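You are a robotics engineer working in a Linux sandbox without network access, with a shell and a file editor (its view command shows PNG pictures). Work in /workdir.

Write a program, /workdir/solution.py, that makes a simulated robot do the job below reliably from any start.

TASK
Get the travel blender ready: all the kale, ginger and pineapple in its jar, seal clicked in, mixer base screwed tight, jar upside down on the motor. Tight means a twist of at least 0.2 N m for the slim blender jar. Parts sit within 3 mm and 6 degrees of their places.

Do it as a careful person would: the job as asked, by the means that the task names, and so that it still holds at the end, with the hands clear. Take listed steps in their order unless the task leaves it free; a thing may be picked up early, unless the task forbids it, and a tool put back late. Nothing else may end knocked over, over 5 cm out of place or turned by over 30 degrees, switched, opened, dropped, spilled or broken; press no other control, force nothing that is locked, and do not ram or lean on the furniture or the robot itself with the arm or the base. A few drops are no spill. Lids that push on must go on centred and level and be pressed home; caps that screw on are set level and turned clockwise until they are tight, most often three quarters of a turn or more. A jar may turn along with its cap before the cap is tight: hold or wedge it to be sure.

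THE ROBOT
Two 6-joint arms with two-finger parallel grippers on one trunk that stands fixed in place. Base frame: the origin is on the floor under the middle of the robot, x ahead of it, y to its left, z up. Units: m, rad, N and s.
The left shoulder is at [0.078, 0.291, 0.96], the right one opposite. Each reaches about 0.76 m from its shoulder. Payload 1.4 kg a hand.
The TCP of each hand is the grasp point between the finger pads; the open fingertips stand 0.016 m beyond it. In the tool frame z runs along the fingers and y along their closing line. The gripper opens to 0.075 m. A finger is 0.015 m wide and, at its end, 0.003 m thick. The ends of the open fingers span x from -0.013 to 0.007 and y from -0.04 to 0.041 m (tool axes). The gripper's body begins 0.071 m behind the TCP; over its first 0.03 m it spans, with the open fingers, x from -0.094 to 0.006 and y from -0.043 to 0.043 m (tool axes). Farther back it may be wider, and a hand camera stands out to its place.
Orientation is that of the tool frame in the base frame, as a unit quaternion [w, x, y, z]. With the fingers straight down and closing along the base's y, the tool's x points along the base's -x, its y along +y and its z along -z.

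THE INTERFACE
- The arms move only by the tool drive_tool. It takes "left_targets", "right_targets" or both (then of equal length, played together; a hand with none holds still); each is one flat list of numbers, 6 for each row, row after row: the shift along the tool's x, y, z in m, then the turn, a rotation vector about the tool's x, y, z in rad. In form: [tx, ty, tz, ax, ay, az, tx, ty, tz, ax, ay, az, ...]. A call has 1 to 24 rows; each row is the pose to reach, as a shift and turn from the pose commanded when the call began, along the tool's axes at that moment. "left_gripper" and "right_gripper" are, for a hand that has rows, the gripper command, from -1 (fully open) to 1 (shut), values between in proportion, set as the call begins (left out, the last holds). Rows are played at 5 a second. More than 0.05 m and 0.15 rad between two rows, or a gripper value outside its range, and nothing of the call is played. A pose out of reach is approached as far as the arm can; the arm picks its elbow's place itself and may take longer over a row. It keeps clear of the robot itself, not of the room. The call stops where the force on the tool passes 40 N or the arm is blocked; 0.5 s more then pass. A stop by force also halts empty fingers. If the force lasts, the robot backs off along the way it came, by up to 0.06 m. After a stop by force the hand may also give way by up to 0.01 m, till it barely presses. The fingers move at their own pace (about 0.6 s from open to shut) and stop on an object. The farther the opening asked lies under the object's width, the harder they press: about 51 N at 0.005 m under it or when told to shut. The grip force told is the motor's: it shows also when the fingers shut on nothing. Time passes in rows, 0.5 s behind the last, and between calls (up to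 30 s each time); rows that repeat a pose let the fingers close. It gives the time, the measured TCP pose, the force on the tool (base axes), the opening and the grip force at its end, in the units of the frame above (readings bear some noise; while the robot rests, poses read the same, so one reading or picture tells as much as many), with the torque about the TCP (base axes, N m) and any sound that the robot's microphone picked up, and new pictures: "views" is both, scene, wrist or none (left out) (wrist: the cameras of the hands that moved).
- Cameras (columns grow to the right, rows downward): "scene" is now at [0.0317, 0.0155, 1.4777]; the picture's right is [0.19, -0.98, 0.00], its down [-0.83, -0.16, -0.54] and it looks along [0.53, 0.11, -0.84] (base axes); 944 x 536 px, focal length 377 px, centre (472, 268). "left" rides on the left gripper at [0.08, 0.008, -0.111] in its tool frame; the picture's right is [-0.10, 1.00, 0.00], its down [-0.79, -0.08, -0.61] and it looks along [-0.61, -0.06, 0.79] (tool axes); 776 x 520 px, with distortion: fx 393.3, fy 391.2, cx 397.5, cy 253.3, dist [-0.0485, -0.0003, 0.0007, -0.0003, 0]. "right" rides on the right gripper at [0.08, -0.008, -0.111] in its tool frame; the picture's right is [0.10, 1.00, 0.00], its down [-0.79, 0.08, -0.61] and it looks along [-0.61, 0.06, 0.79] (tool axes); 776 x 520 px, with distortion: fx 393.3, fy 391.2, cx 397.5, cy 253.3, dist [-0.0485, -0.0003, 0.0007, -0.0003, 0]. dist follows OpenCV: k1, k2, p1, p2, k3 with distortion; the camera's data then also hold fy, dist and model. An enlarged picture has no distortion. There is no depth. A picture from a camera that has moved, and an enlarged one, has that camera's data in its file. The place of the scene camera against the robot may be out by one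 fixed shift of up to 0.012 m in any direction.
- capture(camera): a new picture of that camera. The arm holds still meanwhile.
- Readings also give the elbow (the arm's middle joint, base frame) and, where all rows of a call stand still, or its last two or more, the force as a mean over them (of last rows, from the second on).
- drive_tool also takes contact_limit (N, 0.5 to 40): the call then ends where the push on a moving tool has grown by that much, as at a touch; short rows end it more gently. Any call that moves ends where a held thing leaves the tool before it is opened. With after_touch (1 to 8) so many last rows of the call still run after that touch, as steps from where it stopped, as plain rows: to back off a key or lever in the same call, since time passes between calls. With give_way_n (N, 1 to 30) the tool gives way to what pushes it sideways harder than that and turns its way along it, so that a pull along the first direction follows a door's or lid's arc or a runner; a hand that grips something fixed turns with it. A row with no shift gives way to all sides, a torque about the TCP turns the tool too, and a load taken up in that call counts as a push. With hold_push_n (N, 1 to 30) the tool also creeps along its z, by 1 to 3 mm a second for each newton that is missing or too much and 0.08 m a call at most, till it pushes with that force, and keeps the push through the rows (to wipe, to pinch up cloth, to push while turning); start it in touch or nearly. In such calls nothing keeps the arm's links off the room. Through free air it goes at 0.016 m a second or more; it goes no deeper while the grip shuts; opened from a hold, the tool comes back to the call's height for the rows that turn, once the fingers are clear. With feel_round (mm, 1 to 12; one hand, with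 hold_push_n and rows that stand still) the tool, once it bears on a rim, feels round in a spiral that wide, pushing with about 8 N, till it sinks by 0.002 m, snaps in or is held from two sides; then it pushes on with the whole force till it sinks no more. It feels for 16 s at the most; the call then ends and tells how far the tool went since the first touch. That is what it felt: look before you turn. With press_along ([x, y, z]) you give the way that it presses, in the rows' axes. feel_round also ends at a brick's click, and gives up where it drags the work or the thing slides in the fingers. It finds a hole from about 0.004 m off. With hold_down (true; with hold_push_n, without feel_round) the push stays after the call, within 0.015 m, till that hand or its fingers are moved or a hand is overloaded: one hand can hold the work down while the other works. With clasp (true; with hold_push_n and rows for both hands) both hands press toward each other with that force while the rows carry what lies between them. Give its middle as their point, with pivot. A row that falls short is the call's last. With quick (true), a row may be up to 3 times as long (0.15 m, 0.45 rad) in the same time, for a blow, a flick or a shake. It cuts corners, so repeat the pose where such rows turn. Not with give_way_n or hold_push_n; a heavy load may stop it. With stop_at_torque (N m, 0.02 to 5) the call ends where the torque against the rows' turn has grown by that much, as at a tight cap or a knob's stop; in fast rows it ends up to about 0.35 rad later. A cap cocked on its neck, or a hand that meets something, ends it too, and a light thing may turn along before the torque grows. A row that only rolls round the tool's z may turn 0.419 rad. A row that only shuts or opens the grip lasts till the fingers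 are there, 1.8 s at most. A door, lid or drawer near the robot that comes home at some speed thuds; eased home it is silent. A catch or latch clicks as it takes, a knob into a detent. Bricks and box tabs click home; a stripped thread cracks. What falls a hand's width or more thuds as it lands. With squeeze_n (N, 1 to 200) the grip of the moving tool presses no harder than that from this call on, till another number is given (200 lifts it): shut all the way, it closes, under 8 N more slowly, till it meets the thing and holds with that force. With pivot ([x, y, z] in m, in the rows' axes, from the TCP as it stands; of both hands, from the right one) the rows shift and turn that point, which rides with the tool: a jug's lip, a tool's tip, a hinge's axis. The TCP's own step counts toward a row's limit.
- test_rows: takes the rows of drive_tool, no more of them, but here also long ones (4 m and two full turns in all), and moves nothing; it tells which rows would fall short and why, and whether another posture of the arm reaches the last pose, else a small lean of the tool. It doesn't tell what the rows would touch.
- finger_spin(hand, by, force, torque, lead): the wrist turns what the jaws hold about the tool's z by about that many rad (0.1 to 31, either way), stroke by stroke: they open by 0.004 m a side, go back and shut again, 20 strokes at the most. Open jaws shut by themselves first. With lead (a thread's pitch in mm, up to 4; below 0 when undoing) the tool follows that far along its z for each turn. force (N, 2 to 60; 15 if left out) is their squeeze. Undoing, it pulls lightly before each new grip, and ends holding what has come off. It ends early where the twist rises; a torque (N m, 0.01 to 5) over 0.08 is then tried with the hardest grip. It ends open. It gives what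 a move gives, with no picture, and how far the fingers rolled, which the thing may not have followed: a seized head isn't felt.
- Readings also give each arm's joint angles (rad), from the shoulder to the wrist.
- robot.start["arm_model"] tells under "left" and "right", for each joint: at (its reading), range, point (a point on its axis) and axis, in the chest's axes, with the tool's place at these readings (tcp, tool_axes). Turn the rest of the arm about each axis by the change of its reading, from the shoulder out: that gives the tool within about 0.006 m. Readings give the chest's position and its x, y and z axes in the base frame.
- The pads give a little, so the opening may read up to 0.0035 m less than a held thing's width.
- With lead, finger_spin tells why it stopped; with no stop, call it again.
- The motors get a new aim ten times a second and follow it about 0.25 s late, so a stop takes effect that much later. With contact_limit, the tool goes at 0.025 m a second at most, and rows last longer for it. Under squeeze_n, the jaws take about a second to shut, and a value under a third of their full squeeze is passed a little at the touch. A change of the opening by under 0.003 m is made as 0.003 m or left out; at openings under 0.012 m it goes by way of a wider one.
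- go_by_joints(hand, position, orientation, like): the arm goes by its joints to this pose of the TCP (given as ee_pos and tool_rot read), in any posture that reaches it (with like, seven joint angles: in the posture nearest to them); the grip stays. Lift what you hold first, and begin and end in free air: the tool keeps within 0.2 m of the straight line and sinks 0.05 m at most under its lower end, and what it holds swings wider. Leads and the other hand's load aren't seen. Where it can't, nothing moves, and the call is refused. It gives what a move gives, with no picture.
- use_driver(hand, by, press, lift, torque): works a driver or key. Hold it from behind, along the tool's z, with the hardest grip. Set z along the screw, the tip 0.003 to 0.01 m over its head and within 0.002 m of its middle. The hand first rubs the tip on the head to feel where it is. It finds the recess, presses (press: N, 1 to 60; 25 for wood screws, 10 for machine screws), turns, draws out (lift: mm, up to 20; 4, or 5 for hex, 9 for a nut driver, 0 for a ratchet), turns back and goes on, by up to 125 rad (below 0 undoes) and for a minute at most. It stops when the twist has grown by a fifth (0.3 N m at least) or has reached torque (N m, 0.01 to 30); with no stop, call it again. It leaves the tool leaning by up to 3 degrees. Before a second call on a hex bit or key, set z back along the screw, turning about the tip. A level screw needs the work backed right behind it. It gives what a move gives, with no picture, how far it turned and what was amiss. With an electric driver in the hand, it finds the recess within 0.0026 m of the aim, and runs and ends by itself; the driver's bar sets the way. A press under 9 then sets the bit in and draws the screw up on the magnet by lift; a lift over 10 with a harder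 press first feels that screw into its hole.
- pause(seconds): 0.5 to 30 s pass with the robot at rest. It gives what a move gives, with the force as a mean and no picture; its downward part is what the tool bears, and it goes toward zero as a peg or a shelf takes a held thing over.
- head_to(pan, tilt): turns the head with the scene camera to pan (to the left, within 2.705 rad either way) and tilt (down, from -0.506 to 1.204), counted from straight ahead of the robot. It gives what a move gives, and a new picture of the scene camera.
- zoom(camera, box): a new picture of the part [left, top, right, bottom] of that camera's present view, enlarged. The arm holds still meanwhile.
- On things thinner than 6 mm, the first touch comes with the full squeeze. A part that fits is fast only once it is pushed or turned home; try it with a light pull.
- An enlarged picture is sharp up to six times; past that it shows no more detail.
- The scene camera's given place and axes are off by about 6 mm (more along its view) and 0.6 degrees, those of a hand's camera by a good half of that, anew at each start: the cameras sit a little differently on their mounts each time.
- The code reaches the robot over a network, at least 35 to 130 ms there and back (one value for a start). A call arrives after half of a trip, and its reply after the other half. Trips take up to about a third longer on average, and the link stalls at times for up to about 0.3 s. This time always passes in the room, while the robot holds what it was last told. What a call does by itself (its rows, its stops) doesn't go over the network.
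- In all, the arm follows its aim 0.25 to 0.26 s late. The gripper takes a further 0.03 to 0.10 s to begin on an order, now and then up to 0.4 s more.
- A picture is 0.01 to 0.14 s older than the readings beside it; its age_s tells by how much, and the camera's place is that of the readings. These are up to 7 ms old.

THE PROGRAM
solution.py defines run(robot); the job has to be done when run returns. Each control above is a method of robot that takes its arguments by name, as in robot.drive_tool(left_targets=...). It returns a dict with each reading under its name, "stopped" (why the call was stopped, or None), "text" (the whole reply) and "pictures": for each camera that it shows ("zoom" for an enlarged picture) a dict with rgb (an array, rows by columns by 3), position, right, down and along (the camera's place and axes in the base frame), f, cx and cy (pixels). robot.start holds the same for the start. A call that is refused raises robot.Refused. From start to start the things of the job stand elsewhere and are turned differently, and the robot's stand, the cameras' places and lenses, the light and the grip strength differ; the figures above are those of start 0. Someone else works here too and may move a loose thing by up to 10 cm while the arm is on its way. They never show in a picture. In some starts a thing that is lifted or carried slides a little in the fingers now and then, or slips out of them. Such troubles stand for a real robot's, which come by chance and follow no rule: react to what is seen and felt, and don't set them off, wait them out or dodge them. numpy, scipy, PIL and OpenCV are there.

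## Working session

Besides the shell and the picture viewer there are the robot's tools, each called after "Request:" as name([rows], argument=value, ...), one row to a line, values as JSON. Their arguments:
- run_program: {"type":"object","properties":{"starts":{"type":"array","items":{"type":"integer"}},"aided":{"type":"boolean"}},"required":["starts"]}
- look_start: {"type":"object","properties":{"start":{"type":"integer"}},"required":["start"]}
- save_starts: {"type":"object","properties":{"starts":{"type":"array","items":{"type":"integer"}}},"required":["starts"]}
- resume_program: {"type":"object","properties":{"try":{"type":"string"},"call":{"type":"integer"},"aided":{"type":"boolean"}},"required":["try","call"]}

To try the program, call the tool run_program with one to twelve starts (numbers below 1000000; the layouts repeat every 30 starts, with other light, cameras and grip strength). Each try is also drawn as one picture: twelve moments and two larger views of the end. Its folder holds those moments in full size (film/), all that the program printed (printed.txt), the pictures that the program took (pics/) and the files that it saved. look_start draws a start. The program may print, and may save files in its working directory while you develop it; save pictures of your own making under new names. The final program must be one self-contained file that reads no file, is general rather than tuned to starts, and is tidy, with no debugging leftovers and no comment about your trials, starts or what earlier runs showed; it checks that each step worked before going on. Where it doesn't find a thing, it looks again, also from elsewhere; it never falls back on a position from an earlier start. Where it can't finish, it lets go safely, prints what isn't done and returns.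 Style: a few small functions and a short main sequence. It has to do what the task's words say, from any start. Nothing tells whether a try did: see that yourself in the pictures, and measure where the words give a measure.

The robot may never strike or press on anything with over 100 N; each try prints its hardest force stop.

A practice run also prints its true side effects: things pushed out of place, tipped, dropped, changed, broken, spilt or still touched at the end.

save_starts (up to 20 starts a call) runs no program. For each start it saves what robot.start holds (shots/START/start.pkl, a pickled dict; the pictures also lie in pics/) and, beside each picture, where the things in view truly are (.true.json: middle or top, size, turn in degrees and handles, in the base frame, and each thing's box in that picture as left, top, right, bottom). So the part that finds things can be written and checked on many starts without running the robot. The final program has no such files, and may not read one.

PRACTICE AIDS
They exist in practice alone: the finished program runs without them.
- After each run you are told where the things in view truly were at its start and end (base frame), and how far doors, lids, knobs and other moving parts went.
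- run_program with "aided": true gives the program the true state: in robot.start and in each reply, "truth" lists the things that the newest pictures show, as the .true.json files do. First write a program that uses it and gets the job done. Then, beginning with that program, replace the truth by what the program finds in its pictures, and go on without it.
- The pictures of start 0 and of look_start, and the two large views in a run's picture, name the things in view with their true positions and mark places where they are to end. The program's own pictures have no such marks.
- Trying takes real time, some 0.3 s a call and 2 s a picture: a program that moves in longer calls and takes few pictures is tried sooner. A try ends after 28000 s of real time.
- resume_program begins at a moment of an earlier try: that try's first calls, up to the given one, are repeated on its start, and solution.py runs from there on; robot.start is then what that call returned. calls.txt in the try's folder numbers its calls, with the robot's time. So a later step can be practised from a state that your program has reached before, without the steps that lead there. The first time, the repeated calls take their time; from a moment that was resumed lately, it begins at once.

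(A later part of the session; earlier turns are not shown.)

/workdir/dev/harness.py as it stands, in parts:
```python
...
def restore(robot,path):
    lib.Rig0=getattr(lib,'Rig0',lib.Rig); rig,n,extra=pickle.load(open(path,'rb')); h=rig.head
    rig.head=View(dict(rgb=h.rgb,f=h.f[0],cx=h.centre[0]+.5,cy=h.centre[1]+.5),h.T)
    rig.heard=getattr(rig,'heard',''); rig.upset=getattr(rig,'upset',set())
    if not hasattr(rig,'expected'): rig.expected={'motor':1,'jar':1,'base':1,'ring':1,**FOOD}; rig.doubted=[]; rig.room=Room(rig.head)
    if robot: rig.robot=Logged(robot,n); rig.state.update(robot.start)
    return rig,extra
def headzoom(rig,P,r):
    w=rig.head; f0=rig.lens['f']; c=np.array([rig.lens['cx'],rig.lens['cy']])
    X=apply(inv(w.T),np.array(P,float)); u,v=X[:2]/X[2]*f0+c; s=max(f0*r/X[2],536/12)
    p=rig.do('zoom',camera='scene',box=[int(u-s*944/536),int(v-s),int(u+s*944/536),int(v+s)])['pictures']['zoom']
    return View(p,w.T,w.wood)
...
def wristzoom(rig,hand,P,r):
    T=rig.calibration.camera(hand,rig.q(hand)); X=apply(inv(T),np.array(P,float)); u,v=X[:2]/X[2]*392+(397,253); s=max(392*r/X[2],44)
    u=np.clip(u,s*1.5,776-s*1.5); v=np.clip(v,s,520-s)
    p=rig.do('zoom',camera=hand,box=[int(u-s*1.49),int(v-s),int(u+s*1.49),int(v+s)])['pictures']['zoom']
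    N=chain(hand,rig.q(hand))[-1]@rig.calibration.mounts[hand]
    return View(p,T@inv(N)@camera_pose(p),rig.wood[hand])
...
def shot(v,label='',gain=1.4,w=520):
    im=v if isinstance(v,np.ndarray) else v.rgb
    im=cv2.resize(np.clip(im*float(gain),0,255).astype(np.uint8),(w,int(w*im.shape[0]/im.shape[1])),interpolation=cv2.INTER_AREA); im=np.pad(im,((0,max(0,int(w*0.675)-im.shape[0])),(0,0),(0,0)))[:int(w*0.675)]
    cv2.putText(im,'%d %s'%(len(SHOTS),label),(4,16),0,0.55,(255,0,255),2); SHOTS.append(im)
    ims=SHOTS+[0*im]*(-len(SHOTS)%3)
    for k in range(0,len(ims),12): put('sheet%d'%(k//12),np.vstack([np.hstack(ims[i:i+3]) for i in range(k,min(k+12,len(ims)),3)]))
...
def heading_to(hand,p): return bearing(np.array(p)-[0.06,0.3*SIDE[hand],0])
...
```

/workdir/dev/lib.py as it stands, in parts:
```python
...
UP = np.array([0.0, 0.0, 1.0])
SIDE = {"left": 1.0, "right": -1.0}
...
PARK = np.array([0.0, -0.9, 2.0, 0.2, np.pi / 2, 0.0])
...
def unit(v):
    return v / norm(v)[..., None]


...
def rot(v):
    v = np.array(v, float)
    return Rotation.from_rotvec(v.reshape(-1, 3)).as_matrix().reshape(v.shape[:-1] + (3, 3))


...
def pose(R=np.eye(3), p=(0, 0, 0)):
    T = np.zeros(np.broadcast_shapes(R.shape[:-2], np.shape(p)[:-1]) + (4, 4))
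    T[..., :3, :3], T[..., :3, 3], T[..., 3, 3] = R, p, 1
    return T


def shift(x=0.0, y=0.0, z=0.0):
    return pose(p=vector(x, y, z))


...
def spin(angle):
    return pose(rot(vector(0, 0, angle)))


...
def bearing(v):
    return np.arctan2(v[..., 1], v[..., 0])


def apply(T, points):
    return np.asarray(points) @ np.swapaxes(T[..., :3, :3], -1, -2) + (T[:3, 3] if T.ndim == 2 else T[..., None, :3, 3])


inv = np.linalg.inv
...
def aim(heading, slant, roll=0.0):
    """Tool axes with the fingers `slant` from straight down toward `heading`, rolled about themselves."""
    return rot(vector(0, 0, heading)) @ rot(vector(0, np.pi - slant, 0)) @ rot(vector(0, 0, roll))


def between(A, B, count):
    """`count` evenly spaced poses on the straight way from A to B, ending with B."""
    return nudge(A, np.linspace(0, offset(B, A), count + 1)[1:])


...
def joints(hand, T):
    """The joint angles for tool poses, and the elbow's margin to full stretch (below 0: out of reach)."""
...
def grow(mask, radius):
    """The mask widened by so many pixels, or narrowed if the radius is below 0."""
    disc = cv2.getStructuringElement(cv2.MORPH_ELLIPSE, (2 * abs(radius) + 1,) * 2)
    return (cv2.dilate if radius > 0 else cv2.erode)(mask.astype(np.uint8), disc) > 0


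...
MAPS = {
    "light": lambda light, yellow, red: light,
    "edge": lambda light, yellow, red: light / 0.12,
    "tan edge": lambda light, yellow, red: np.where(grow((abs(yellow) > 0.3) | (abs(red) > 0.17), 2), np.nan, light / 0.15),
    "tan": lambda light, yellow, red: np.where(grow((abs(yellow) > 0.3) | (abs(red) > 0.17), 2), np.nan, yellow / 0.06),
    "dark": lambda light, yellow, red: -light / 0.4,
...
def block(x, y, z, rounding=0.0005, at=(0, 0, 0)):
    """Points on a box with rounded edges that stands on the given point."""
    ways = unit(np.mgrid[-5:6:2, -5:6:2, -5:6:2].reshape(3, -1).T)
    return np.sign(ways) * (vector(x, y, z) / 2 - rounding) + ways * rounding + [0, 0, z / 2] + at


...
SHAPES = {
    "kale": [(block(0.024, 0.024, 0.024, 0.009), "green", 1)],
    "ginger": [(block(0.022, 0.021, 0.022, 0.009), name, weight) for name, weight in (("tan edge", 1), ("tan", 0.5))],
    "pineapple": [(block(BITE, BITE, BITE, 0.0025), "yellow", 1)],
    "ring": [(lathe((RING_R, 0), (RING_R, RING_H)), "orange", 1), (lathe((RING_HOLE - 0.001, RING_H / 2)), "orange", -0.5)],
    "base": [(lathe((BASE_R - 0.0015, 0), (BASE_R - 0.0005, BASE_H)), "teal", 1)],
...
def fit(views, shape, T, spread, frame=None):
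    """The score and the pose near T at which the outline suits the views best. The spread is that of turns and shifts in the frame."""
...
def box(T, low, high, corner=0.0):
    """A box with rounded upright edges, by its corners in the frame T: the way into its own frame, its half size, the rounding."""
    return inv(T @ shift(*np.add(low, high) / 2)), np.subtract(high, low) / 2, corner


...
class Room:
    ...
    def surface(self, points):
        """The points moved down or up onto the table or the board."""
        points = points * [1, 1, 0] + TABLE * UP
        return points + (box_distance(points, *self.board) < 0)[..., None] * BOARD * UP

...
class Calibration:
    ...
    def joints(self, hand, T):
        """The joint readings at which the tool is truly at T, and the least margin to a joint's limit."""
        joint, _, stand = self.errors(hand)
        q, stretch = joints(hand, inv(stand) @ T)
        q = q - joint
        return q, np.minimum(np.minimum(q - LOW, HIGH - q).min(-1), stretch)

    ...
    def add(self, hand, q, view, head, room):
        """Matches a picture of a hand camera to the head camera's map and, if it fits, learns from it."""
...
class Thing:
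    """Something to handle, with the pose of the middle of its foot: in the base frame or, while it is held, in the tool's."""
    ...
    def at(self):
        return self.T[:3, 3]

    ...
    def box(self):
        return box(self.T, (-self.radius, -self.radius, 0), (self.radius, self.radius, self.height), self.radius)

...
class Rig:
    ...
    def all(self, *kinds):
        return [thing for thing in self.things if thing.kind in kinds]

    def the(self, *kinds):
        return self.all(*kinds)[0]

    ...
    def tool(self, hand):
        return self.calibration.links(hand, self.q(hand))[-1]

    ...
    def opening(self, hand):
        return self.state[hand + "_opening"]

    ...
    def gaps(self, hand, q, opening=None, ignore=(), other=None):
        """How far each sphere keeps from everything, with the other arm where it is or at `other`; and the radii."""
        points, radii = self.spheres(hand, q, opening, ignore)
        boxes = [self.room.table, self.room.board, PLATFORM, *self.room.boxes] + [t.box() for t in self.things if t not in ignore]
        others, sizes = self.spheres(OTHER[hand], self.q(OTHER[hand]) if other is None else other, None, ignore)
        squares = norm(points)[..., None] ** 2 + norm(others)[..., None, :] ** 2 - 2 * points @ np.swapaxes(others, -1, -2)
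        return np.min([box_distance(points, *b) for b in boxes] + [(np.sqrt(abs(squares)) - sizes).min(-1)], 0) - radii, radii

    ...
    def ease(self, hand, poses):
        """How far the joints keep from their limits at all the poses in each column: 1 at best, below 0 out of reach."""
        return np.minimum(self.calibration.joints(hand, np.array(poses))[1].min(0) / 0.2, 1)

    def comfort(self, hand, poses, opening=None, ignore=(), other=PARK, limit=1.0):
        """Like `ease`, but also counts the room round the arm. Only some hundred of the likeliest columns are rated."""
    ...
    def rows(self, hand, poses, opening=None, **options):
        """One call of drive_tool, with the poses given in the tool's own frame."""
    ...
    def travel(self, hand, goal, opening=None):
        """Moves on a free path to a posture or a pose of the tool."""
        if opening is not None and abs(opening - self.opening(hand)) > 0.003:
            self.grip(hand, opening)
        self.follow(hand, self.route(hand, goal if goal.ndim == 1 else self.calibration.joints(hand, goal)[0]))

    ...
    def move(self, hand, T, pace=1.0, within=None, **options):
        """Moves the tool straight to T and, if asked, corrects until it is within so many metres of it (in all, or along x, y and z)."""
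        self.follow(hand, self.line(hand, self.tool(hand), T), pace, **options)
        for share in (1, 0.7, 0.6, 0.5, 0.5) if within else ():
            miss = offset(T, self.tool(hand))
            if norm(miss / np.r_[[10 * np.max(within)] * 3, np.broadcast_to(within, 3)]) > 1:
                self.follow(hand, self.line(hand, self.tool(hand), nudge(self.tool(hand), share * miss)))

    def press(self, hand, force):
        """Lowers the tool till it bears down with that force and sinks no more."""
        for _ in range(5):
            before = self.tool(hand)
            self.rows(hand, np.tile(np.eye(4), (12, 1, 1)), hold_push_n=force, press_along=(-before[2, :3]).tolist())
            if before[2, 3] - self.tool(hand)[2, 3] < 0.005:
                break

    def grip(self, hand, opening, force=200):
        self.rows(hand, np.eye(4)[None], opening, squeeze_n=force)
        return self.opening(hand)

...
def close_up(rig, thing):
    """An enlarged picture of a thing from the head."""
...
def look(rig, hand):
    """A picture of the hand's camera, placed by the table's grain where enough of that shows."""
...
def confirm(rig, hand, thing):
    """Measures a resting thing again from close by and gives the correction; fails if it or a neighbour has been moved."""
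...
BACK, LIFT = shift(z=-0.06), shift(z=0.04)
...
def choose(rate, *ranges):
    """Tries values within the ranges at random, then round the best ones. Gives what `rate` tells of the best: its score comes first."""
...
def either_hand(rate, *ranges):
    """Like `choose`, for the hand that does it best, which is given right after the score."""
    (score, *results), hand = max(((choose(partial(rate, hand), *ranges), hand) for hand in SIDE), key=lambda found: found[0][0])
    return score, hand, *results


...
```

View /workdir/pics/a.png

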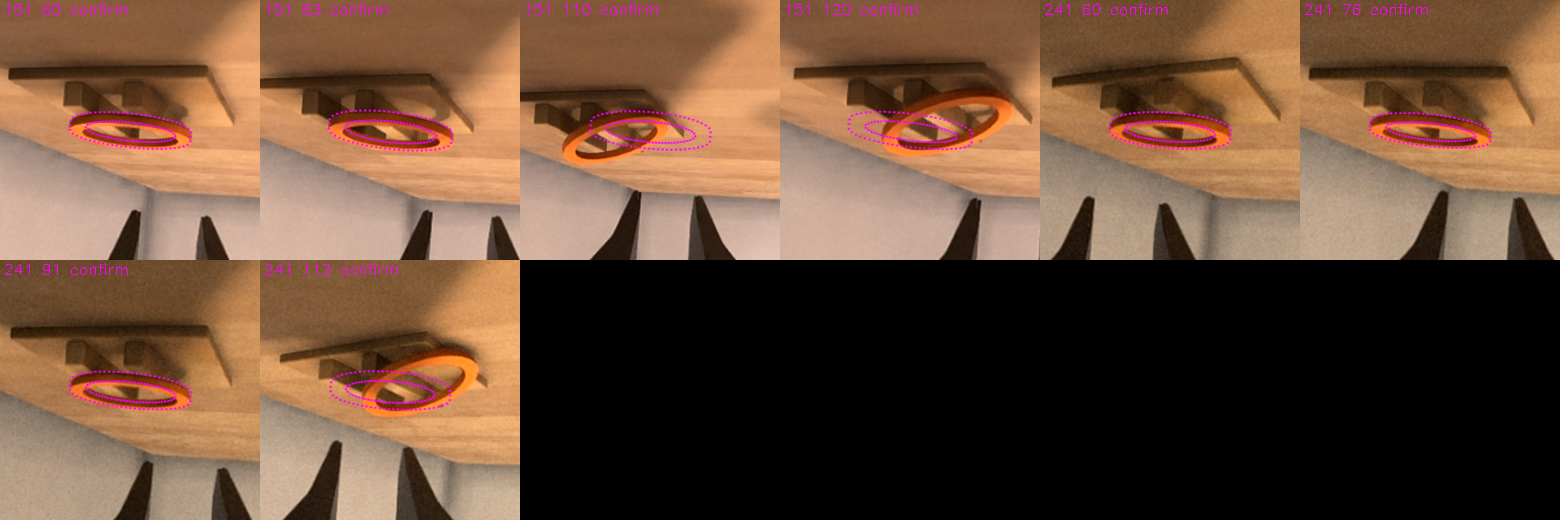

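```bash
cd /workdir/dev && grep CHECKP ../runs/050_start151/log.txt | head -2; cat > ../solution.py <<'EOF'
import sys; sys.path.insert(0,'/workdir/dev')
from harness import *
def run(robot):
    rig,_=restore(robot,'/workdir/runs/050_start151/cal.pkl'); ring=rig.the('ring')
    def rate(hand, slant, roll):
        away = spin(bearing(ring.at - [0.06, 0.3 * SIDE[hand], 0]))
        G = shift(*ring.at) @ away @ pose(aim(0, slant, roll), (-0.032, 0, 0.012)) @ shift(z=-0.016)
        pull = shift(*(-0.035 * away[:3, 0]))
        low = shift(z=-0.018) @ G
        return rig.comfort(hand, [G, low, pull @ low, LIFT @ G], 0, [ring, *rig.all("rest")]) * (1.2 - 0.3 * slant), G, [pull] * len(G), slant, roll
    s,h,G,pull,*w=either_hand(rate,(0.3,1.2),(-1.7,1.7)); print(s,h,w)
    def see(l):
        shot(wristzoom(rig,h,ring.at,0.06),l); t=rig.robot.truth
        print(l,((rig.tool(h)-G)[:3,3]*1000).round(1),rig.opening(h),rig.state[h+'_force'],rig.state[h+'_wrist_torque'])
        print('    ',t['seal ring']['centre'],t['seal ring']['tilt'],t['drying rest']['centre'],t['drying rest']['yaw'])
    rig.travel(h,LIFT@G,0); see('above'); G=confirm(rig,h,ring)@G
    rig.move(h,G,0.6,within=0.0015); see('at')
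    rig.press(h,4); see('pressed'); shot(headzoom(rig,ring.at-[0.03,0.01,0],0.07),'head')
    T=rig.tool(h); rig.rows(h,inv(T)@between(T,pull@T,12),hold_push_n=4,press_along=(-T[2,:3]).tolist()); see('drawn')
    rig.move(h,LIFT@rig.tool(h)); see('up')
EOF
```

```text
[ 50  84s]  CHECKPOINT cal call 50
[ 50  84s]  CHECKPOINT fill_jar call 50
```

Request:
resume_program(try="050_start151", call=50, aided=true)

```text
start 151: the program ran to its end; ended at 110 s after 19 calls; force stops 0; side effects: none; picture: runs/051_start151/film.png
truly, at the start (base frame, m): small mixer base middle [0.476, -0.107, 0.758], turned -106.0 degrees; pineapple cube middle [0.281, 0.048, 0.752], turned -73.0 degrees; pineapple cube middle [0.462, 0.0, 0.752], turned -144.0 degrees; pineapple cube middle [0.535, 0.245, 0.752], turned 115.0 degrees; ginger nub middle [0.464, 0.261, 0.751], turned -83.0 degrees; kale wad middle [0.422, 0.088, 0.752], turned 57.0 degrees; kale wad middle [0.357, 0.022, 0.752], turned 75.0 degrees; kale wad middle [0.441, 0.314, 0.752], turned 129.0 degrees; seal ring middle [0.735, -0.055, 0.757], turned -45.0 degrees; slim blender jar middle [0.609, 0.024, 0.817], turned 110.0 degrees; ginger shot pack middle [0.244, 0.477, 0.758], turned 43.0 degrees; green mailer right lid wing middle [0.151, 0.541, 0.741], turned to 0.0 degrees (shut 90.0, open 0.0); green mailer lid middle [0.083, 0.606, 0.741], turned to -0.0 degrees (shut 90.0, open 0.0); green mailer tuck flap middle [0.134, 0.657, 0.741], turned to 0.0 degrees (shut 90.0, open 0.0); green mailer back wall middle [0.03, 0.553, 0.741], turned to -0.0 degrees (shut 90.0, open 0.0); leaflet middle [0.257, 0.78, 0.873], turned -45.0 degrees
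truly, at the end (base frame, m): small mixer base middle [0.476, -0.107, 0.758], turned -106.0 degrees; pineapple cube middle [0.281, 0.048, 0.752], turned -73.0 degrees; pineapple cube middle [0.462, 0.0, 0.752], turned -144.0 degrees; pineapple cube middle [0.535, 0.245, 0.752], turned 115.0 degrees; ginger nub middle [0.464, 0.261, 0.751], turned -83.0 degrees; kale wad middle [0.422, 0.088, 0.752], turned 57.0 degrees; kale wad middle [0.357, 0.022, 0.752], turned 75.0 degrees; kale wad middle [0.441, 0.314, 0.752], turned 129.0 degrees; seal ring middle [0.742, -0.055, 0.757], turned -45.0 degrees; slim blender jar middle [0.609, 0.024, 0.817], turned 110.0 degrees; drying rest middle [0.738, -0.056, 0.747], turned -44.0 degrees; travel blender motor middle [0.548, 0.138, 0.791], turned -45.0 degrees; small chopping board middle [0.339, 0.219, 0.746], turned -45.0 degrees
truly, parts that move: green mailer right lid wing turns from 90 (shut) to 0 (open) degrees: 0 at the start, 0 to 0 on the way, 0 at the end; green mailer lid turns from 90 (shut) to 0 (open) degrees: -0 at the start, -0 to -0 on the way, -0 at the end; green mailer tuck flap turns from 90 (shut) to 0 (open) degrees: 0 at the start, 0 to 0 on the way, 0 at the end; green mailer back wall turns from 90 (shut) to 0 (open) degrees: -0 at the start, -0 to -0 on the way, -0 at the end
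0.9361827001081791 right [np.float64(0.8793909996394031), np.float64(1.1371830888879206)]
above [-1.  -1.9 44.1] 0.0 [-2.6, -1.0, 0.0] [-0.04, 0.06, 0.02]
     [0.735, -0.055, 0.757] 0 [0.735, -0.055, 0.747] -45.0
at [0.8 0.  0.3] 0.0 [-1.3, -0.4, 1.4] [0.02, -0.04, 0.01]
     [0.735, -0.055, 0.757] 0 [0.735, -0.055, 0.747] -45.0
pressed [  6.4   7.7 -17.3] 0.0 [-3.2, 0.7, 4.9] [0.04, -0.09, 0.01]
     [0.741, -0.054, 0.757] 0 [0.738, -0.055, 0.747] -45.0
drawn [-20.7  -5.2 -29.1] 0.0 [1.2, 0.8, 5.0] [0.03, -0.12, 0.04]
     [0.742, -0.055, 0.757] 0 [0.738, -0.056, 0.747] -44.0
up [-33.4 -10.9 -13.6] 0.0 [0.8, -0.1, -1.2] [0.03, -0.03, -0.03]
     [0.742, -0.055, 0.757] 0 [0.738, -0.056, 0.747] -44.0
```

View /workdir/runs/051_start151/sheet0.png

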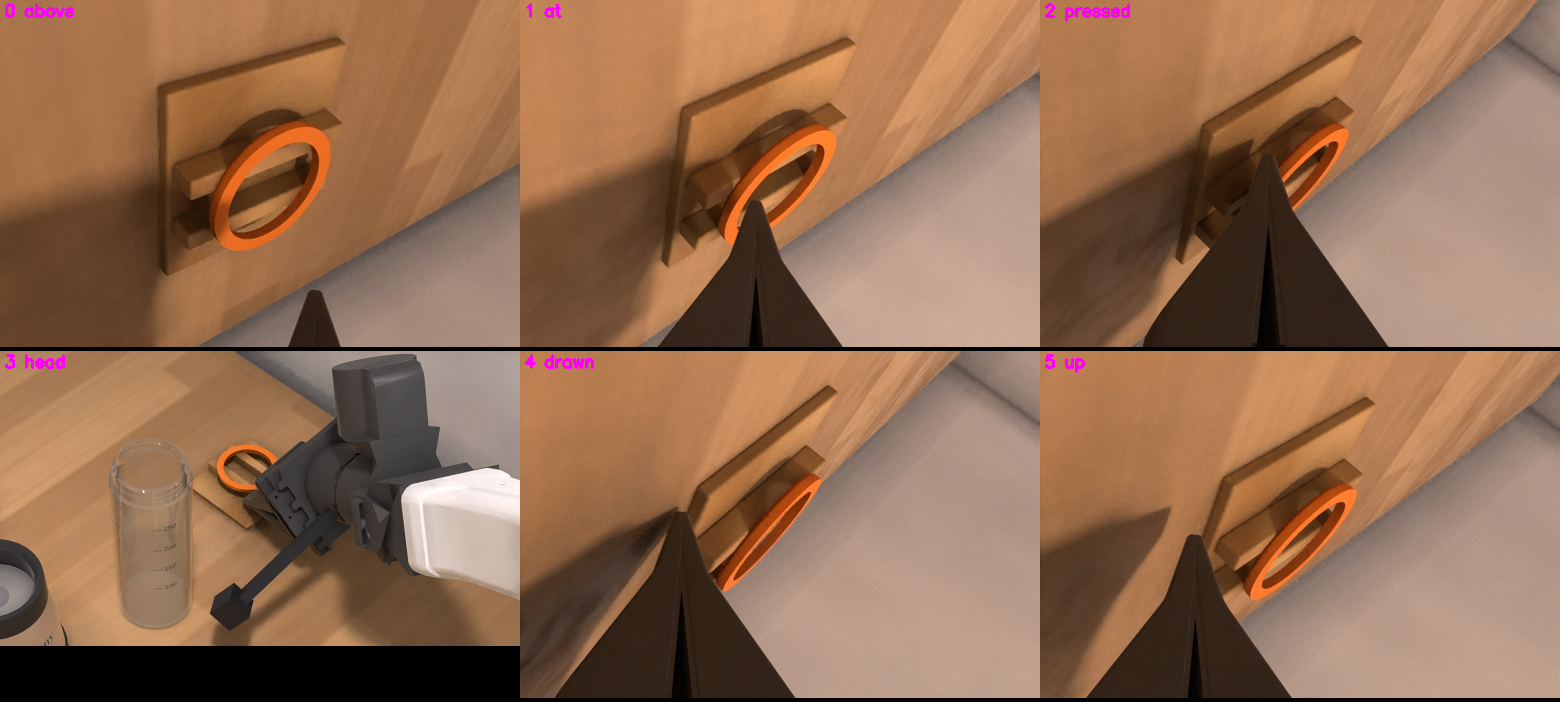

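```bash
cd /workdir/dev && cat > ../solution.py <<'EOF'
import sys; sys.path.insert(0,'/workdir/dev')
from harness import *
def run(robot):
    rig,_=restore(robot,'/workdir/runs/050_start151/cal.pkl'); ring=rig.the('ring'); h='right'
    R=aim(heading_to(h,ring.at),0.9,-0.8); y=R[:,1]; wall=-np.sign(y[2])*unit(y*[1,1,0])*0.0237
    G=shift(*ring.at)@pose(R,wall+0.002*UP)@shift(z=-0.009)
    print('ease',rig.ease(h,[G]),'gaps',np.sort(rig.gaps(h,rig.calibration.joints(h,G)[0],0.016,[ring,*rig.all('rest')])[0])[:3])
    def see(l):
        shot(wristzoom(rig,h,apply(rig.tool(h),[0,0,0.012]),0.04),l); t=rig.robot.truth
        print(l,((rig.tool(h)-G)[:3,3]*1000).round(1),rig.opening(h),rig.state[h+'_force'])
        print('    ',t['seal ring']['centre'],t['seal ring']['tilt'],t['drying rest']['centre'])
    rig.travel(h,G@BACK,0.016); G=confirm(rig,h,ring)@G; see('back')
    rig.move(h,G@shift(z=-0.012),0.6,within=0.002); see('12')
    rig.move(h,G,0.4,within=0.0015); see('at')
    rig.grip(h,0,12); see('shut')
    rig.move(h,G@shift(z=-0.04),0.6); see('up'); shot(headzoom(rig,rig.tool(h)[:3,3],0.07),'head')
    T=rig.tool(h); print('ring in tool',apply(inv(T),rig.robot.truth['seal ring']['centre'])*1000,'planned',(inv(G)@ring.T)[:3,3]*1000,(inv(G)@ring.T)[:3,2])
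    G=pose(aim(heading_to(h,[0.5,-0.2,0]),0.5),[0.5,-0.2,0.83]); rig.travel(h,G); see('level');shot(headzoom(rig,rig.tool(h)[:3,3],0.07),'head')
    T=rig.tool(h); print('ring in tool',apply(inv(T),rig.robot.truth['seal ring']['centre'])*1000)
    v=look(rig,h); c=close_up(rig,Thing('ring',T))
    best=max((fit([v,c],SHAPES['ring'],T@pose(rot([0,b,0])@rot([np.pi,0,0]),[0,0.024*s,0.011]),[.3,.3,.3,.005,.005,.005],T) for s in(-1,1) for b in (-.8,0,.8)),key=lambda f:f[0])
    print(best[0],(inv(T)@best[1])[:3,2:].T)
EOF
```

```text
(no output)
```

Request:
resume_program(try="050_start151", call=50, aided=true)

```text
start 151: the program crashed; ended at 94 s after 5 calls; force stops 0; side effects: tb jar is still touched; picture: runs/052_start151/film.png
truly, at the start (base frame, m): small mixer base middle [0.476, -0.107, 0.758], turned -106.0 degrees; pineapple cube middle [0.281, 0.048, 0.752], turned -73.0 degrees; pineapple cube middle [0.462, 0.0, 0.752], turned -144.0 degrees; pineapple cube middle [0.535, 0.245, 0.752], turned 115.0 degrees; ginger nub middle [0.464, 0.261, 0.751], turned -83.0 degrees; kale wad middle [0.422, 0.088, 0.752], turned 57.0 degrees; kale wad middle [0.357, 0.022, 0.752], turned 75.0 degrees; kale wad middle [0.441, 0.314, 0.752], turned 129.0 degrees; seal ring middle [0.735, -0.055, 0.757], turned -45.0 degrees; slim blender jar middle [0.609, 0.024, 0.817], turned 110.0 degrees; ginger shot pack middle [0.244, 0.477, 0.758], turned 43.0 degrees; green mailer right lid wing middle [0.151, 0.541, 0.741], turned to 0.0 degrees (shut 90.0, open 0.0); green mailer lid middle [0.083, 0.606, 0.741], turned to -0.0 degrees (shut 90.0, open 0.0); green mailer tuck flap middle [0.134, 0.657, 0.741], turned to 0.0 degrees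 (shut 90.0, open 0.0); green mailer back wall middle [0.03, 0.553, 0.741], turned to -0.0 degrees (shut 90.0, open 0.0); leaflet middle [0.257, 0.78, 0.873], turned -45.0 degrees
truly, at the end (base frame, m): small mixer base middle [0.476, -0.107, 0.758], turned -106.0 degrees; pineapple cube middle [0.281, 0.048, 0.752], turned -73.0 degrees; pineapple cube middle [0.462, 0.0, 0.752], turned -144.0 degrees; pineapple cube middle [0.535, 0.245, 0.752], turned 115.0 degrees; ginger nub middle [0.464, 0.261, 0.751], turned -83.0 degrees; kale wad middle [0.422, 0.088, 0.752], turned 57.0 degrees; kale wad middle [0.357, 0.022, 0.752], turned 75.0 degrees; kale wad middle [0.441, 0.314, 0.752], turned 129.0 degrees; seal ring middle [0.735, -0.055, 0.757], turned -45.0 degrees; slim blender jar middle [0.613, 0.031, 0.82], turned 111.0 degrees; drying rest middle [0.735, -0.055, 0.747], turned -45.0 degrees; travel blender motor middle [0.548, 0.138, 0.791], turned -45.0 degrees; leaflet middle [0.629, 0.382, 0.873], turned -47.0 degrees; small chopping board middle [0.339, 0.219, 0.746], turned -45.0 degrees
truly, parts that move: green mailer right lid wing turns from 90 (shut) to 0 (open) degrees: 0 at the start, 0 to 0 on the way, 0 at the end; green mailer lid turns from 90 (shut) to 0 (open) degrees: -0 at the start, -0 to -0 on the way, -0 at the end; green mailer tuck flap turns from 90 (shut) to 0 (open) degrees: 0 at the start, 0 to 0 on the way, 0 at the end; green mailer back wall turns from 90 (shut) to 0 (open) degrees: -0 at the start, -0 to -0 on the way, -0 at the end
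ease -0.9232891755184147 gaps [-0.0202 -0.0095 -0.0088]
back [-31.2 -11.1  70.6] 0.0155 [-1.0, -1.5, 9.5]
     [0.735, -0.055, 0.757] 0 [0.735, -0.055, 0.747]
Traceback (most recent call last):
  File "solution.py", line 13, in run
    rig.move(h,G@shift(z=-0.012),0.6,within=0.002); see('12')
    ~~~~~~~~^^^^^^^^^^^^^^^^^^^^^^^^^^^^^^^^^^^^^^
  File "/workdir/dev/lib.py", line 773, in move
    self.follow(hand, self.line(hand, self.tool(hand), T), pace, **options)
                      ~~~~~~~~~^^^^^^^^^^^^^^^^^^^^^^^^^^
  File "/workdir/dev/lib.py", line 768, in line
    raise Failed(f"the {hand} arm cannot reach")
lib.Failed: the right arm cannot reach
```

View /workdir/runs/052_start151/sheet0.png

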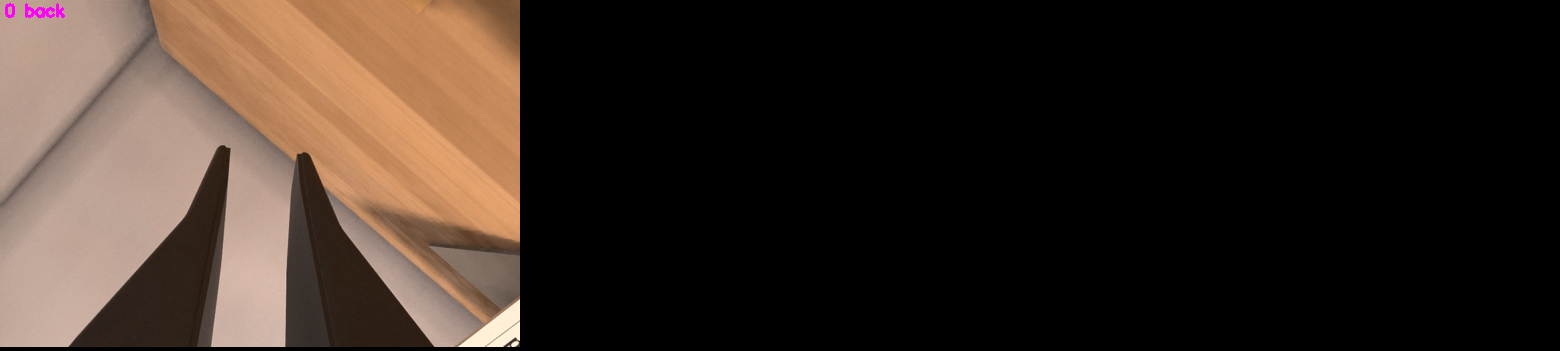

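```bash
cd /workdir/dev && cat > /tmp/t4.py <<'EOF'
import sys; sys.path.insert(0,'/workdir/dev')
from harness import *
rig,_=restore(None,'/workdir/runs/050_start151/cal.pkl'); ring=rig.the('ring'); h='right'
ring.T=shift(0.003,0.001)@ring.T
rig.state['left_joint angles']=np.insert(PARK,2,0)
F=shift(*rig.room.surface(ring.at))@spin(np.radians(45))
rig.room.boxes+= [box(F,(-.035,y-.004,0),(.035,y+.004,.015)) for y in(-.012,.012)]+[box(F,(-.036,-.04,0),(.036,.04,.004))]
for r0 in np.arange(-2,2.01,0.25):
    def rate(heading,slant,roll):
        R=aim(heading,slant,roll); y=R[:,:,1]; wall=-np.sign(y[:,2:])*unit(y*[1,1,0])*0.0237
        G=shift(*ring.at)@pose(R,wall+0.002*UP)@shift(z=-0.0095)
        return rig.comfort(h,[G,G@BACK],0.014,[ring,*rig.all('rest')]),G,heading,slant,roll,np.degrees(bearing(wall))-45,np.degrees(np.arcsin(y[:,2]))
    s,G,*w=choose(rate,(-0.5,1.2),(0.3,1.4),(r0-.01,r0+.01))
    print('%.2f'%s,np.round(w,2),'ease %.2f'%rig.ease(h,[G]))
EOF
python3 /tmp/t4.py
```

```text
-0.27 [   0.32    0.73   -1.99 -175.73  -37.71] ease -0.23
0.03 [   0.61    0.76   -1.75 -176.26  -42.58] ease 0.16
-0.12 [   0.88    0.82   -1.5  -180.35  -47.03] ease -0.06
0.09 [  0.6    1.16  -1.24 128.42 -60.18] ease 1.00
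0.45 [  0.73   0.92  -0.99 129.77 -41.67] ease 0.45
0.50 [  0.8    1.04  -0.75 116.08 -36.03] ease 0.84
-0.40 [  0.96   1.05  -0.51 115.54 -25.01] ease -0.40
-0.70 [  0.81   1.03  -0.26  99.39 -12.64] ease -0.70
-0.78 [ 0.61  1.03 -0.   80.2  -0.17] ease -0.77
-0.79 [  -0.      1.      0.25 -143.19   12.24] ease -0.74
-0.42 [   0.42    1.06    0.5  -126.16   24.71] ease -0.40
-0.02 [   0.45    1.09    0.74 -132.07   36.73] ease -0.02
-0.04 [   0.58    1.2     1.   -131.23   51.36] ease -0.03
0.22 [   0.31    0.93    1.25 -178.32   49.61] ease 0.69
0.21 [   0.61    1.04    1.5  -181.7    59.27] ease 0.24
-0.86 [  0.33   1.12   1.76 130.16  62.05] ease 1.00
-0.02 [  0.56   0.9    2.   130.68  45.51] ease 0.56
```

```bash
cd /workdir/dev && python3 - <<'EOF'
s=open('../solution.py').read()
a=s.index("    R=aim(heading_to"); b=s.index("    def see")
s=s[:a]+'''    F=shift(*rig.room.surface(ring.at))@spin(np.radians(45)); old=list(rig.room.boxes); ring.T=shift(0.003,0.001)@ring.T
    rig.room.boxes+= [box(F,(-.035,y-.004,0),(.035,y+.004,.015)) for y in(-.012,.012)]+[box(F,(-.036,-.04,0),(.036,.04,.004))]
    def rate(heading,slant,roll):
        R=aim(heading,slant,roll); y=R[:,:,1]; wall=-np.sign(y[:,2:])*unit(y*[1,1,0])*0.0237
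        G=shift(*ring.at)@pose(R,wall+0.002*UP)@shift(z=-0.0095)
        return rig.comfort(h,[G,G@BACK],0.014,[ring,*rig.all('rest')]),G,heading,slant,roll,np.degrees(bearing(wall))-45,np.degrees(np.arcsin(y[:,2]))
    s,G,*w=choose(rate,(-0.5,1.2),(0.3,1.4),(-1.2,-0.5)); print(s,np.round(w,2)); rig.room.boxes=old
'''+s[b:].replace('0.016','0.014')
open('../solution.py','w').write(s)
EOF
```

```text
(no output)
```

Request:
resume_program(try="050_start151", call=50, aided=true)

```text
start 151: the program ran to its end; ended at 107 s after 20 calls; force stops 0; side effects: tb seal is still touched; picture: runs/053_start151/film.png
truly, at the start (base frame, m): small mixer base middle [0.476, -0.107, 0.758], turned -106.0 degrees; pineapple cube middle [0.281, 0.048, 0.752], turned -73.0 degrees; pineapple cube middle [0.462, 0.0, 0.752], turned -144.0 degrees; pineapple cube middle [0.535, 0.245, 0.752], turned 115.0 degrees; ginger nub middle [0.464, 0.261, 0.751], turned -83.0 degrees; kale wad middle [0.422, 0.088, 0.752], turned 57.0 degrees; kale wad middle [0.357, 0.022, 0.752], turned 75.0 degrees; kale wad middle [0.441, 0.314, 0.752], turned 129.0 degrees; seal ring middle [0.735, -0.055, 0.757], turned -45.0 degrees; slim blender jar middle [0.609, 0.024, 0.817], turned 110.0 degrees; ginger shot pack middle [0.244, 0.477, 0.758], turned 43.0 degrees; green mailer right lid wing middle [0.151, 0.541, 0.741], turned to 0.0 degrees (shut 90.0, open 0.0); green mailer lid middle [0.083, 0.606, 0.741], turned to -0.0 degrees (shut 90.0, open 0.0); green mailer tuck flap middle [0.134, 0.657, 0.741], turned to 0.0 degrees (shut 90.0, open 0.0); green mailer back wall middle [0.03, 0.553, 0.741], turned to -0.0 degrees (shut 90.0, open 0.0);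 leaflet middle [0.257, 0.78, 0.873], turned -45.0 degrees
truly, at the end (base frame, m): small mixer base middle [0.476, -0.107, 0.758], turned -106.0 degrees; pineapple cube middle [0.281, 0.048, 0.752], turned -73.0 degrees; pineapple cube middle [0.462, 0.0, 0.752], turned -144.0 degrees; pineapple cube middle [0.535, 0.245, 0.752], turned 115.0 degrees; ginger nub middle [0.464, 0.261, 0.751], turned -83.0 degrees; kale wad middle [0.422, 0.088, 0.752], turned 57.0 degrees; kale wad middle [0.357, 0.022, 0.752], turned 75.0 degrees; kale wad middle [0.441, 0.314, 0.752], turned 129.0 degrees; seal ring middle [0.5, -0.215, 0.808], turned -123.0 degrees; slim blender jar middle [0.609, 0.024, 0.817], turned 110.0 degrees; drying rest middle [0.722, -0.064, 0.747], turned -47.0 degrees; travel blender motor middle [0.548, 0.138, 0.791], turned -45.0 degrees
truly, parts that move: green mailer right lid wing turns from 90 (shut) to 0 (open) degrees: 0 at the start, 0 to 0 on the way, 0 at the end; green mailer lid turns from 90 (shut) to 0 (open) degrees: -0 at the start, -0 to -0 on the way, -0 at the end; green mailer tuck flap turns from 90 (shut) to 0 (open) degrees: 0 at the start, 0 to 0 on the way, 0 at the end; green mailer back wall turns from 90 (shut) to 0 (open) degrees: -0 at the start, -0 to -0 on the way, -0 at the end
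0.6507795659183364 [  0.86   1.04  -0.79 121.36 -37.73]
back [-33.8 -40.4  34. ] 0.0133 [-3.9, -0.3, 1.1]
     [0.735, -0.055, 0.757] 0 [0.735, -0.055, 0.747]
12 [-6.4 -7.2  6.2] 0.0133 [-0.3, 0.0, -0.1]
     [0.735, -0.055, 0.757] 0 [0.735, -0.055, 0.747]
at [ 0.2 -1.   0.3] 0.0133 [-4.8, -1.4, 1.5]
     [0.735, -0.055, 0.757] 0 [0.735, -0.055, 0.747]
shut [2.6 0.9 3.6] 0.0059 [-0.4, -0.9, -0.5]
     [0.737, -0.055, 0.758] 2 [0.735, -0.055, 0.747]
up [-23.7 -26.6  16.4] 0.0059 [5.0, 0.8, -2.1]
     [0.711, -0.078, 0.768] 4 [0.722, -0.064, 0.747]
ring in tool [ 11.8847 -13.5146  21.3432] planned [ 12.2886 -17.5215  19.8768] [-0.6043 -0.6119 -0.5103]
level [1.6 0.2 2.2] 0.0059 [1.7, 1.6, -0.8]
     [0.501, -0.215, 0.808] 45 [0.722, -0.064, 0.747]
ring in tool [ 15.3675 -14.5245  19.2416]
0.2724824 [[-0.5218 -0.6135 -0.5928]
 [ 0.0133 -0.0145  0.0179]]
```

View /workdir/runs/053_start151/sheet0.png

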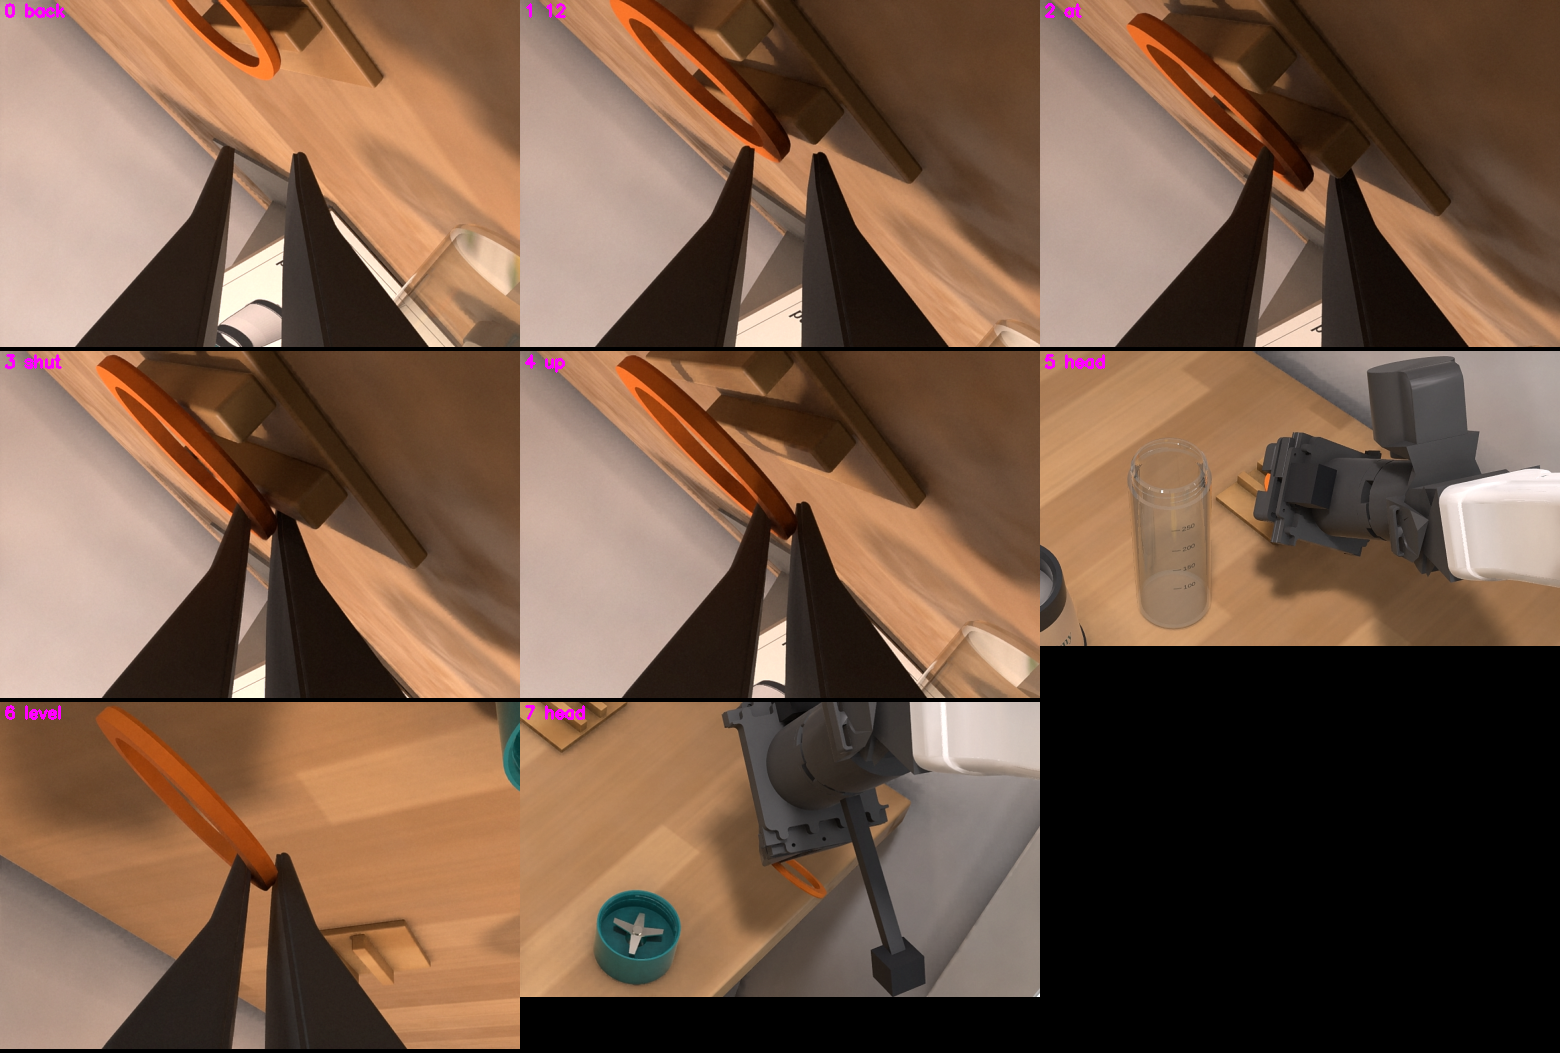

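```bash
cd /workdir/dev && cat > /tmp/t5.py <<'EOF'
import sys; sys.path.insert(0,'/workdir/dev')
from harness import *
import glob,gc,data
RAILS=[(block(0.07,0.008,0.011,at=(0,y,0.004)),'edge',1) for y in(-0.012,0.012)]
PLATE=[(block(0.072,0.08,0.004),'edge',1)]
MAPS['wood edge']=lambda light,yellow,red: np.where(grow((abs(yellow) > 0.3) | (abs(red) > 0.17), 2), np.nan, light / 0.12)
V={'e':RAILS+PLATE,'w':[(c,'wood edge',w) for c,_,w in RAILS+PLATE]}
seen=set(); ims=[]
for f in sorted(glob.glob('/workdir/runs/0[345]*/cal.pkl'))[::-1]:
    st=int(f.split('start')[1].split('/')[0])
    if st in seen: continue
    try: rig,ex=restore(None,f)
    except Exception as e: continue
    tr=[u for u in ex.get('truth',[]) if 'rest' in u['name']]
    if not tr or not rig.all('ring'): continue
    seen.add(st); ring=rig.the('ring'); out=[]
    for k,sh in V.items():
        SHAPES['rest']=sh; at=shift(*rig.room.surface(ring.at))
        t=time.time(); r=sorted([fit([rig.head],sh,at@spin(a),[0,0,0.12,0.002,0.002,0]) for a in np.arange(8)*np.pi/8],key=lambda f:-f[0])
        e=lambda T:(np.degrees(bearing(T[:3,0]))-tr[0]['yaw'])%180-90
        other=max([s for s,T in r if abs(e(T))>15],default=0)
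        out.append('%s %.2f/%.2f err %3.0f %s'%(k,r[0][0],other,e(r[0][1]),((r[0][1]-at)[:2,3]*1000).round(0)))
    print(st,st%30,tr[0]['yaw'],*out,'%.1fs'%(time.time()-t)); del rig; gc.collect()
    if len(seen)>45: break
EOF
python3 /tmp/t5.py
```

```text
241 1 -45.0 e 0.58/0.40 err   1 [-0. -1.] w 0.31/0.24 err   1 [-6.  1.] 0.5s
211 1 -45.0 e 0.59/0.46 err   1 [-3. -4.] w 0.29/0.24 err   2 [-1. -0.] 0.5s
181 1 -45.0 e 0.58/0.39 err   2 [-5. -6.] w 0.29/0.25 err   0 [-4.  3.] 0.5s
171 21 -20.0 e 0.63/0.43 err   1 [ 0. -1.] w 0.40/0.28 err   1 [-5.  0.] 0.5s
154 4 -44.0 e 0.61/0.47 err   0 [1. 2.] w 0.28/0.27 err   2 [-2. -2.] 0.5s
151 1 -45.0 e 0.61/0.45 err   2 [-4. -4.] w 0.26/0.26 err  40 [ 2. -0.] 0.5s
164 14 -47.0 e 0.60/0.42 err   1 [-4. -3.] w 0.32/0.27 err   2 [-1.  0.] 0.5s
150 0 -28.0 e 0.63/0.43 err   0 [-0. -1.] w 0.30/0.25 err  -0 [-3.  4.] 0.5s
133 13 -65.0 e 0.63/0.47 err  -1 [-1. -1.] w 0.35/0.26 err  -3 [-5.  3.] 0.5s
158 8 -12.0 e 0.63/0.49 err   0 [-0. -2.] w 0.27/0.21 err  -4 [-6.  1.] 0.5s
157 7 -32.0 e 0.61/0.46 err   0 [ 0. -1.] w 0.29/0.26 err  12 [-0.  1.] 0.5s
144 24 -58.0 e 0.63/0.37 err  -0 [-1. -0.] w 0.38/0.26 err  -0 [-1. -0.] 0.5s
142 22 -56.0 e 0.63/0.43 err   0 [-2. -1.] w 0.33/0.25 err   1 [2. 1.] 0.5s
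140 20 -54.0 e 0.64/0.40 err   0 [-1. -1.] w 0.33/0.25 err   1 [-1. -0.] 0.5s
159 9 -76.0 e 0.57/0.39 err  -1 [-4. -1.] w 0.30/0.25 err  -0 [-6.  0.] 0.5s
156 6 -16.0 e 0.63/0.39 err   1 [1. 3.] w 0.30/0.23 err  -1 [-6.  1.] 0.5s
155 5 -24.0 e 0.61/0.48 err   1 [-1. -2.] w 0.29/0.23 err  -1 [-6.  1.] 0.5s
153 3 -45.0 e 0.59/0.43 err   1 [-4. -3.] w 0.32/0.25 err  -3 [-4. -1.] 0.5s
152 2 -38.0 e 0.64/0.40 err   0 [-0. -1.] w 0.29/0.25 err   0 [-0. -1.] 0.5s
149 29 -49.0 e 0.64/0.44 err   1 [-1. -1.] w 0.30/0.24 err   0 [-5.  5.] 0.5s
148 28 -56.0 e 0.63/0.41 err   1 [-2. -1.] w 0.37/0.27 err   1 [-1.  0.] 0.5s
147 27 -62.0 e 0.61/0.39 err   1 [-1. -0.] w 0.30/0.25 err   0 [-1.  1.] 0.5s
146 26 -46.0 e 0.62/0.43 err   1 [1. 2.] w 0.24/0.21 err  -1 [-3.  3.] 0.5s
145 25 -77.0 e 0.56/0.44 err   1 [3. 1.] w 0.29/0.27 err   0 [-4.  0.] 0.5s
143 23 -61.0 e 0.56/0.37 err   1 [-5. -2.] w 0.36/0.27 err   1 [-1.  1.] 0.5s
141 21 -20.0 e 0.62/0.40 err   2 [ 0. -1.] w 0.34/0.25 err  -1 [-5.  1.] 0.5s
139 19 -28.0 e 0.62/0.49 err   0 [-1. -3.] w 0.32/0.24 err   1 [-5.  3.] 0.5s
138 18 -93.0 e 0.65/0.45 err  -2 [2. 0.] w 0.38/0.29 err   2 [1. 5.] 0.5s
137 17 -18.0 e 0.60/0.39 err  -1 [1. 1.] w 0.31/0.20 err  -3 [-5. -0.] 0.5s
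136 16 -61.0 e 0.53/0.34 err   2 [-4. -1.] w 0.29/0.24 err   1 [-4. -2.] 0.5s
135 15 -83.0 e 0.56/0.38 err  -1 [-4.  0.] w 0.40/0.28 err   1 [-1.  1.] 0.5s
134 14 -47.0 e 0.59/0.43 err   1 [-5. -3.] w 0.29/0.25 err   2 [-4.  2.] 0.5s
132 12 -56.0 e 0.58/0.39 err   1 [-4. -2.] w 0.32/0.25 err  -3 [-2.  1.] 0.5s
131 11 -61.0 e 0.63/0.41 err  -0 [2. 1.] w 0.32/0.25 err   2 [-5.  3.] 0.5s
130 10 -31.0 e 0.61/0.42 err  -1 [-1. -3.] w 0.31/0.25 err  -0 [-7. -1.] 0.5s
105 15 -83.0 e 0.56/0.39 err  -1 [-4.  0.] w 0.35/0.28 err   0 [-1. -1.] 0.5s
103 13 -65.0 e 0.64/0.49 err   1 [-2. -1.] w 0.37/0.29 err  -1 [-5.  2.] 0.5s
101 11 -61.0 e 0.64/0.40 err  -0 [2. 1.] w 0.26/0.24 err  -1 [-1. -1.] 0.5s
100 10 -31.0 e 0.61/0.41 err   1 [-0. -1.] w 0.38/0.28 err   2 [1. 1.] 0.5s
99 9 -76.0 e 0.58/0.38 err  -1 [-6. -1.] w 0.32/0.27 err  -4 [-3.  1.] 0.5s
98 8 -12.0 e 0.61/0.43 err  -1 [-0. -1.] w 0.33/0.26 err  -0 [1. 2.] 0.5s
97 7 -32.0 e 0.63/0.46 err   0 [ 0. -1.] w 0.33/0.23 err   1 [-5. -1.] 0.5s
96 6 -16.0 e 0.63/0.40 err   1 [1. 3.] w 0.39/0.26 err   0 [-0.  0.] 0.5s
95 5 -24.0 e 0.62/0.47 err  -1 [0. 1.] w 0.32/0.24 err   1 [-0.  0.] 0.5s
94 4 -44.0 e 0.61/0.46 err  -0 [1. 1.] w 0.32/0.24 err  -0 [-7. -1.] 0.5s
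93 3 -45.0 e 0.60/0.43 err   1 [2. 2.] w 0.31/0.29 err  -9 [-2. -1.] 0.5s
```

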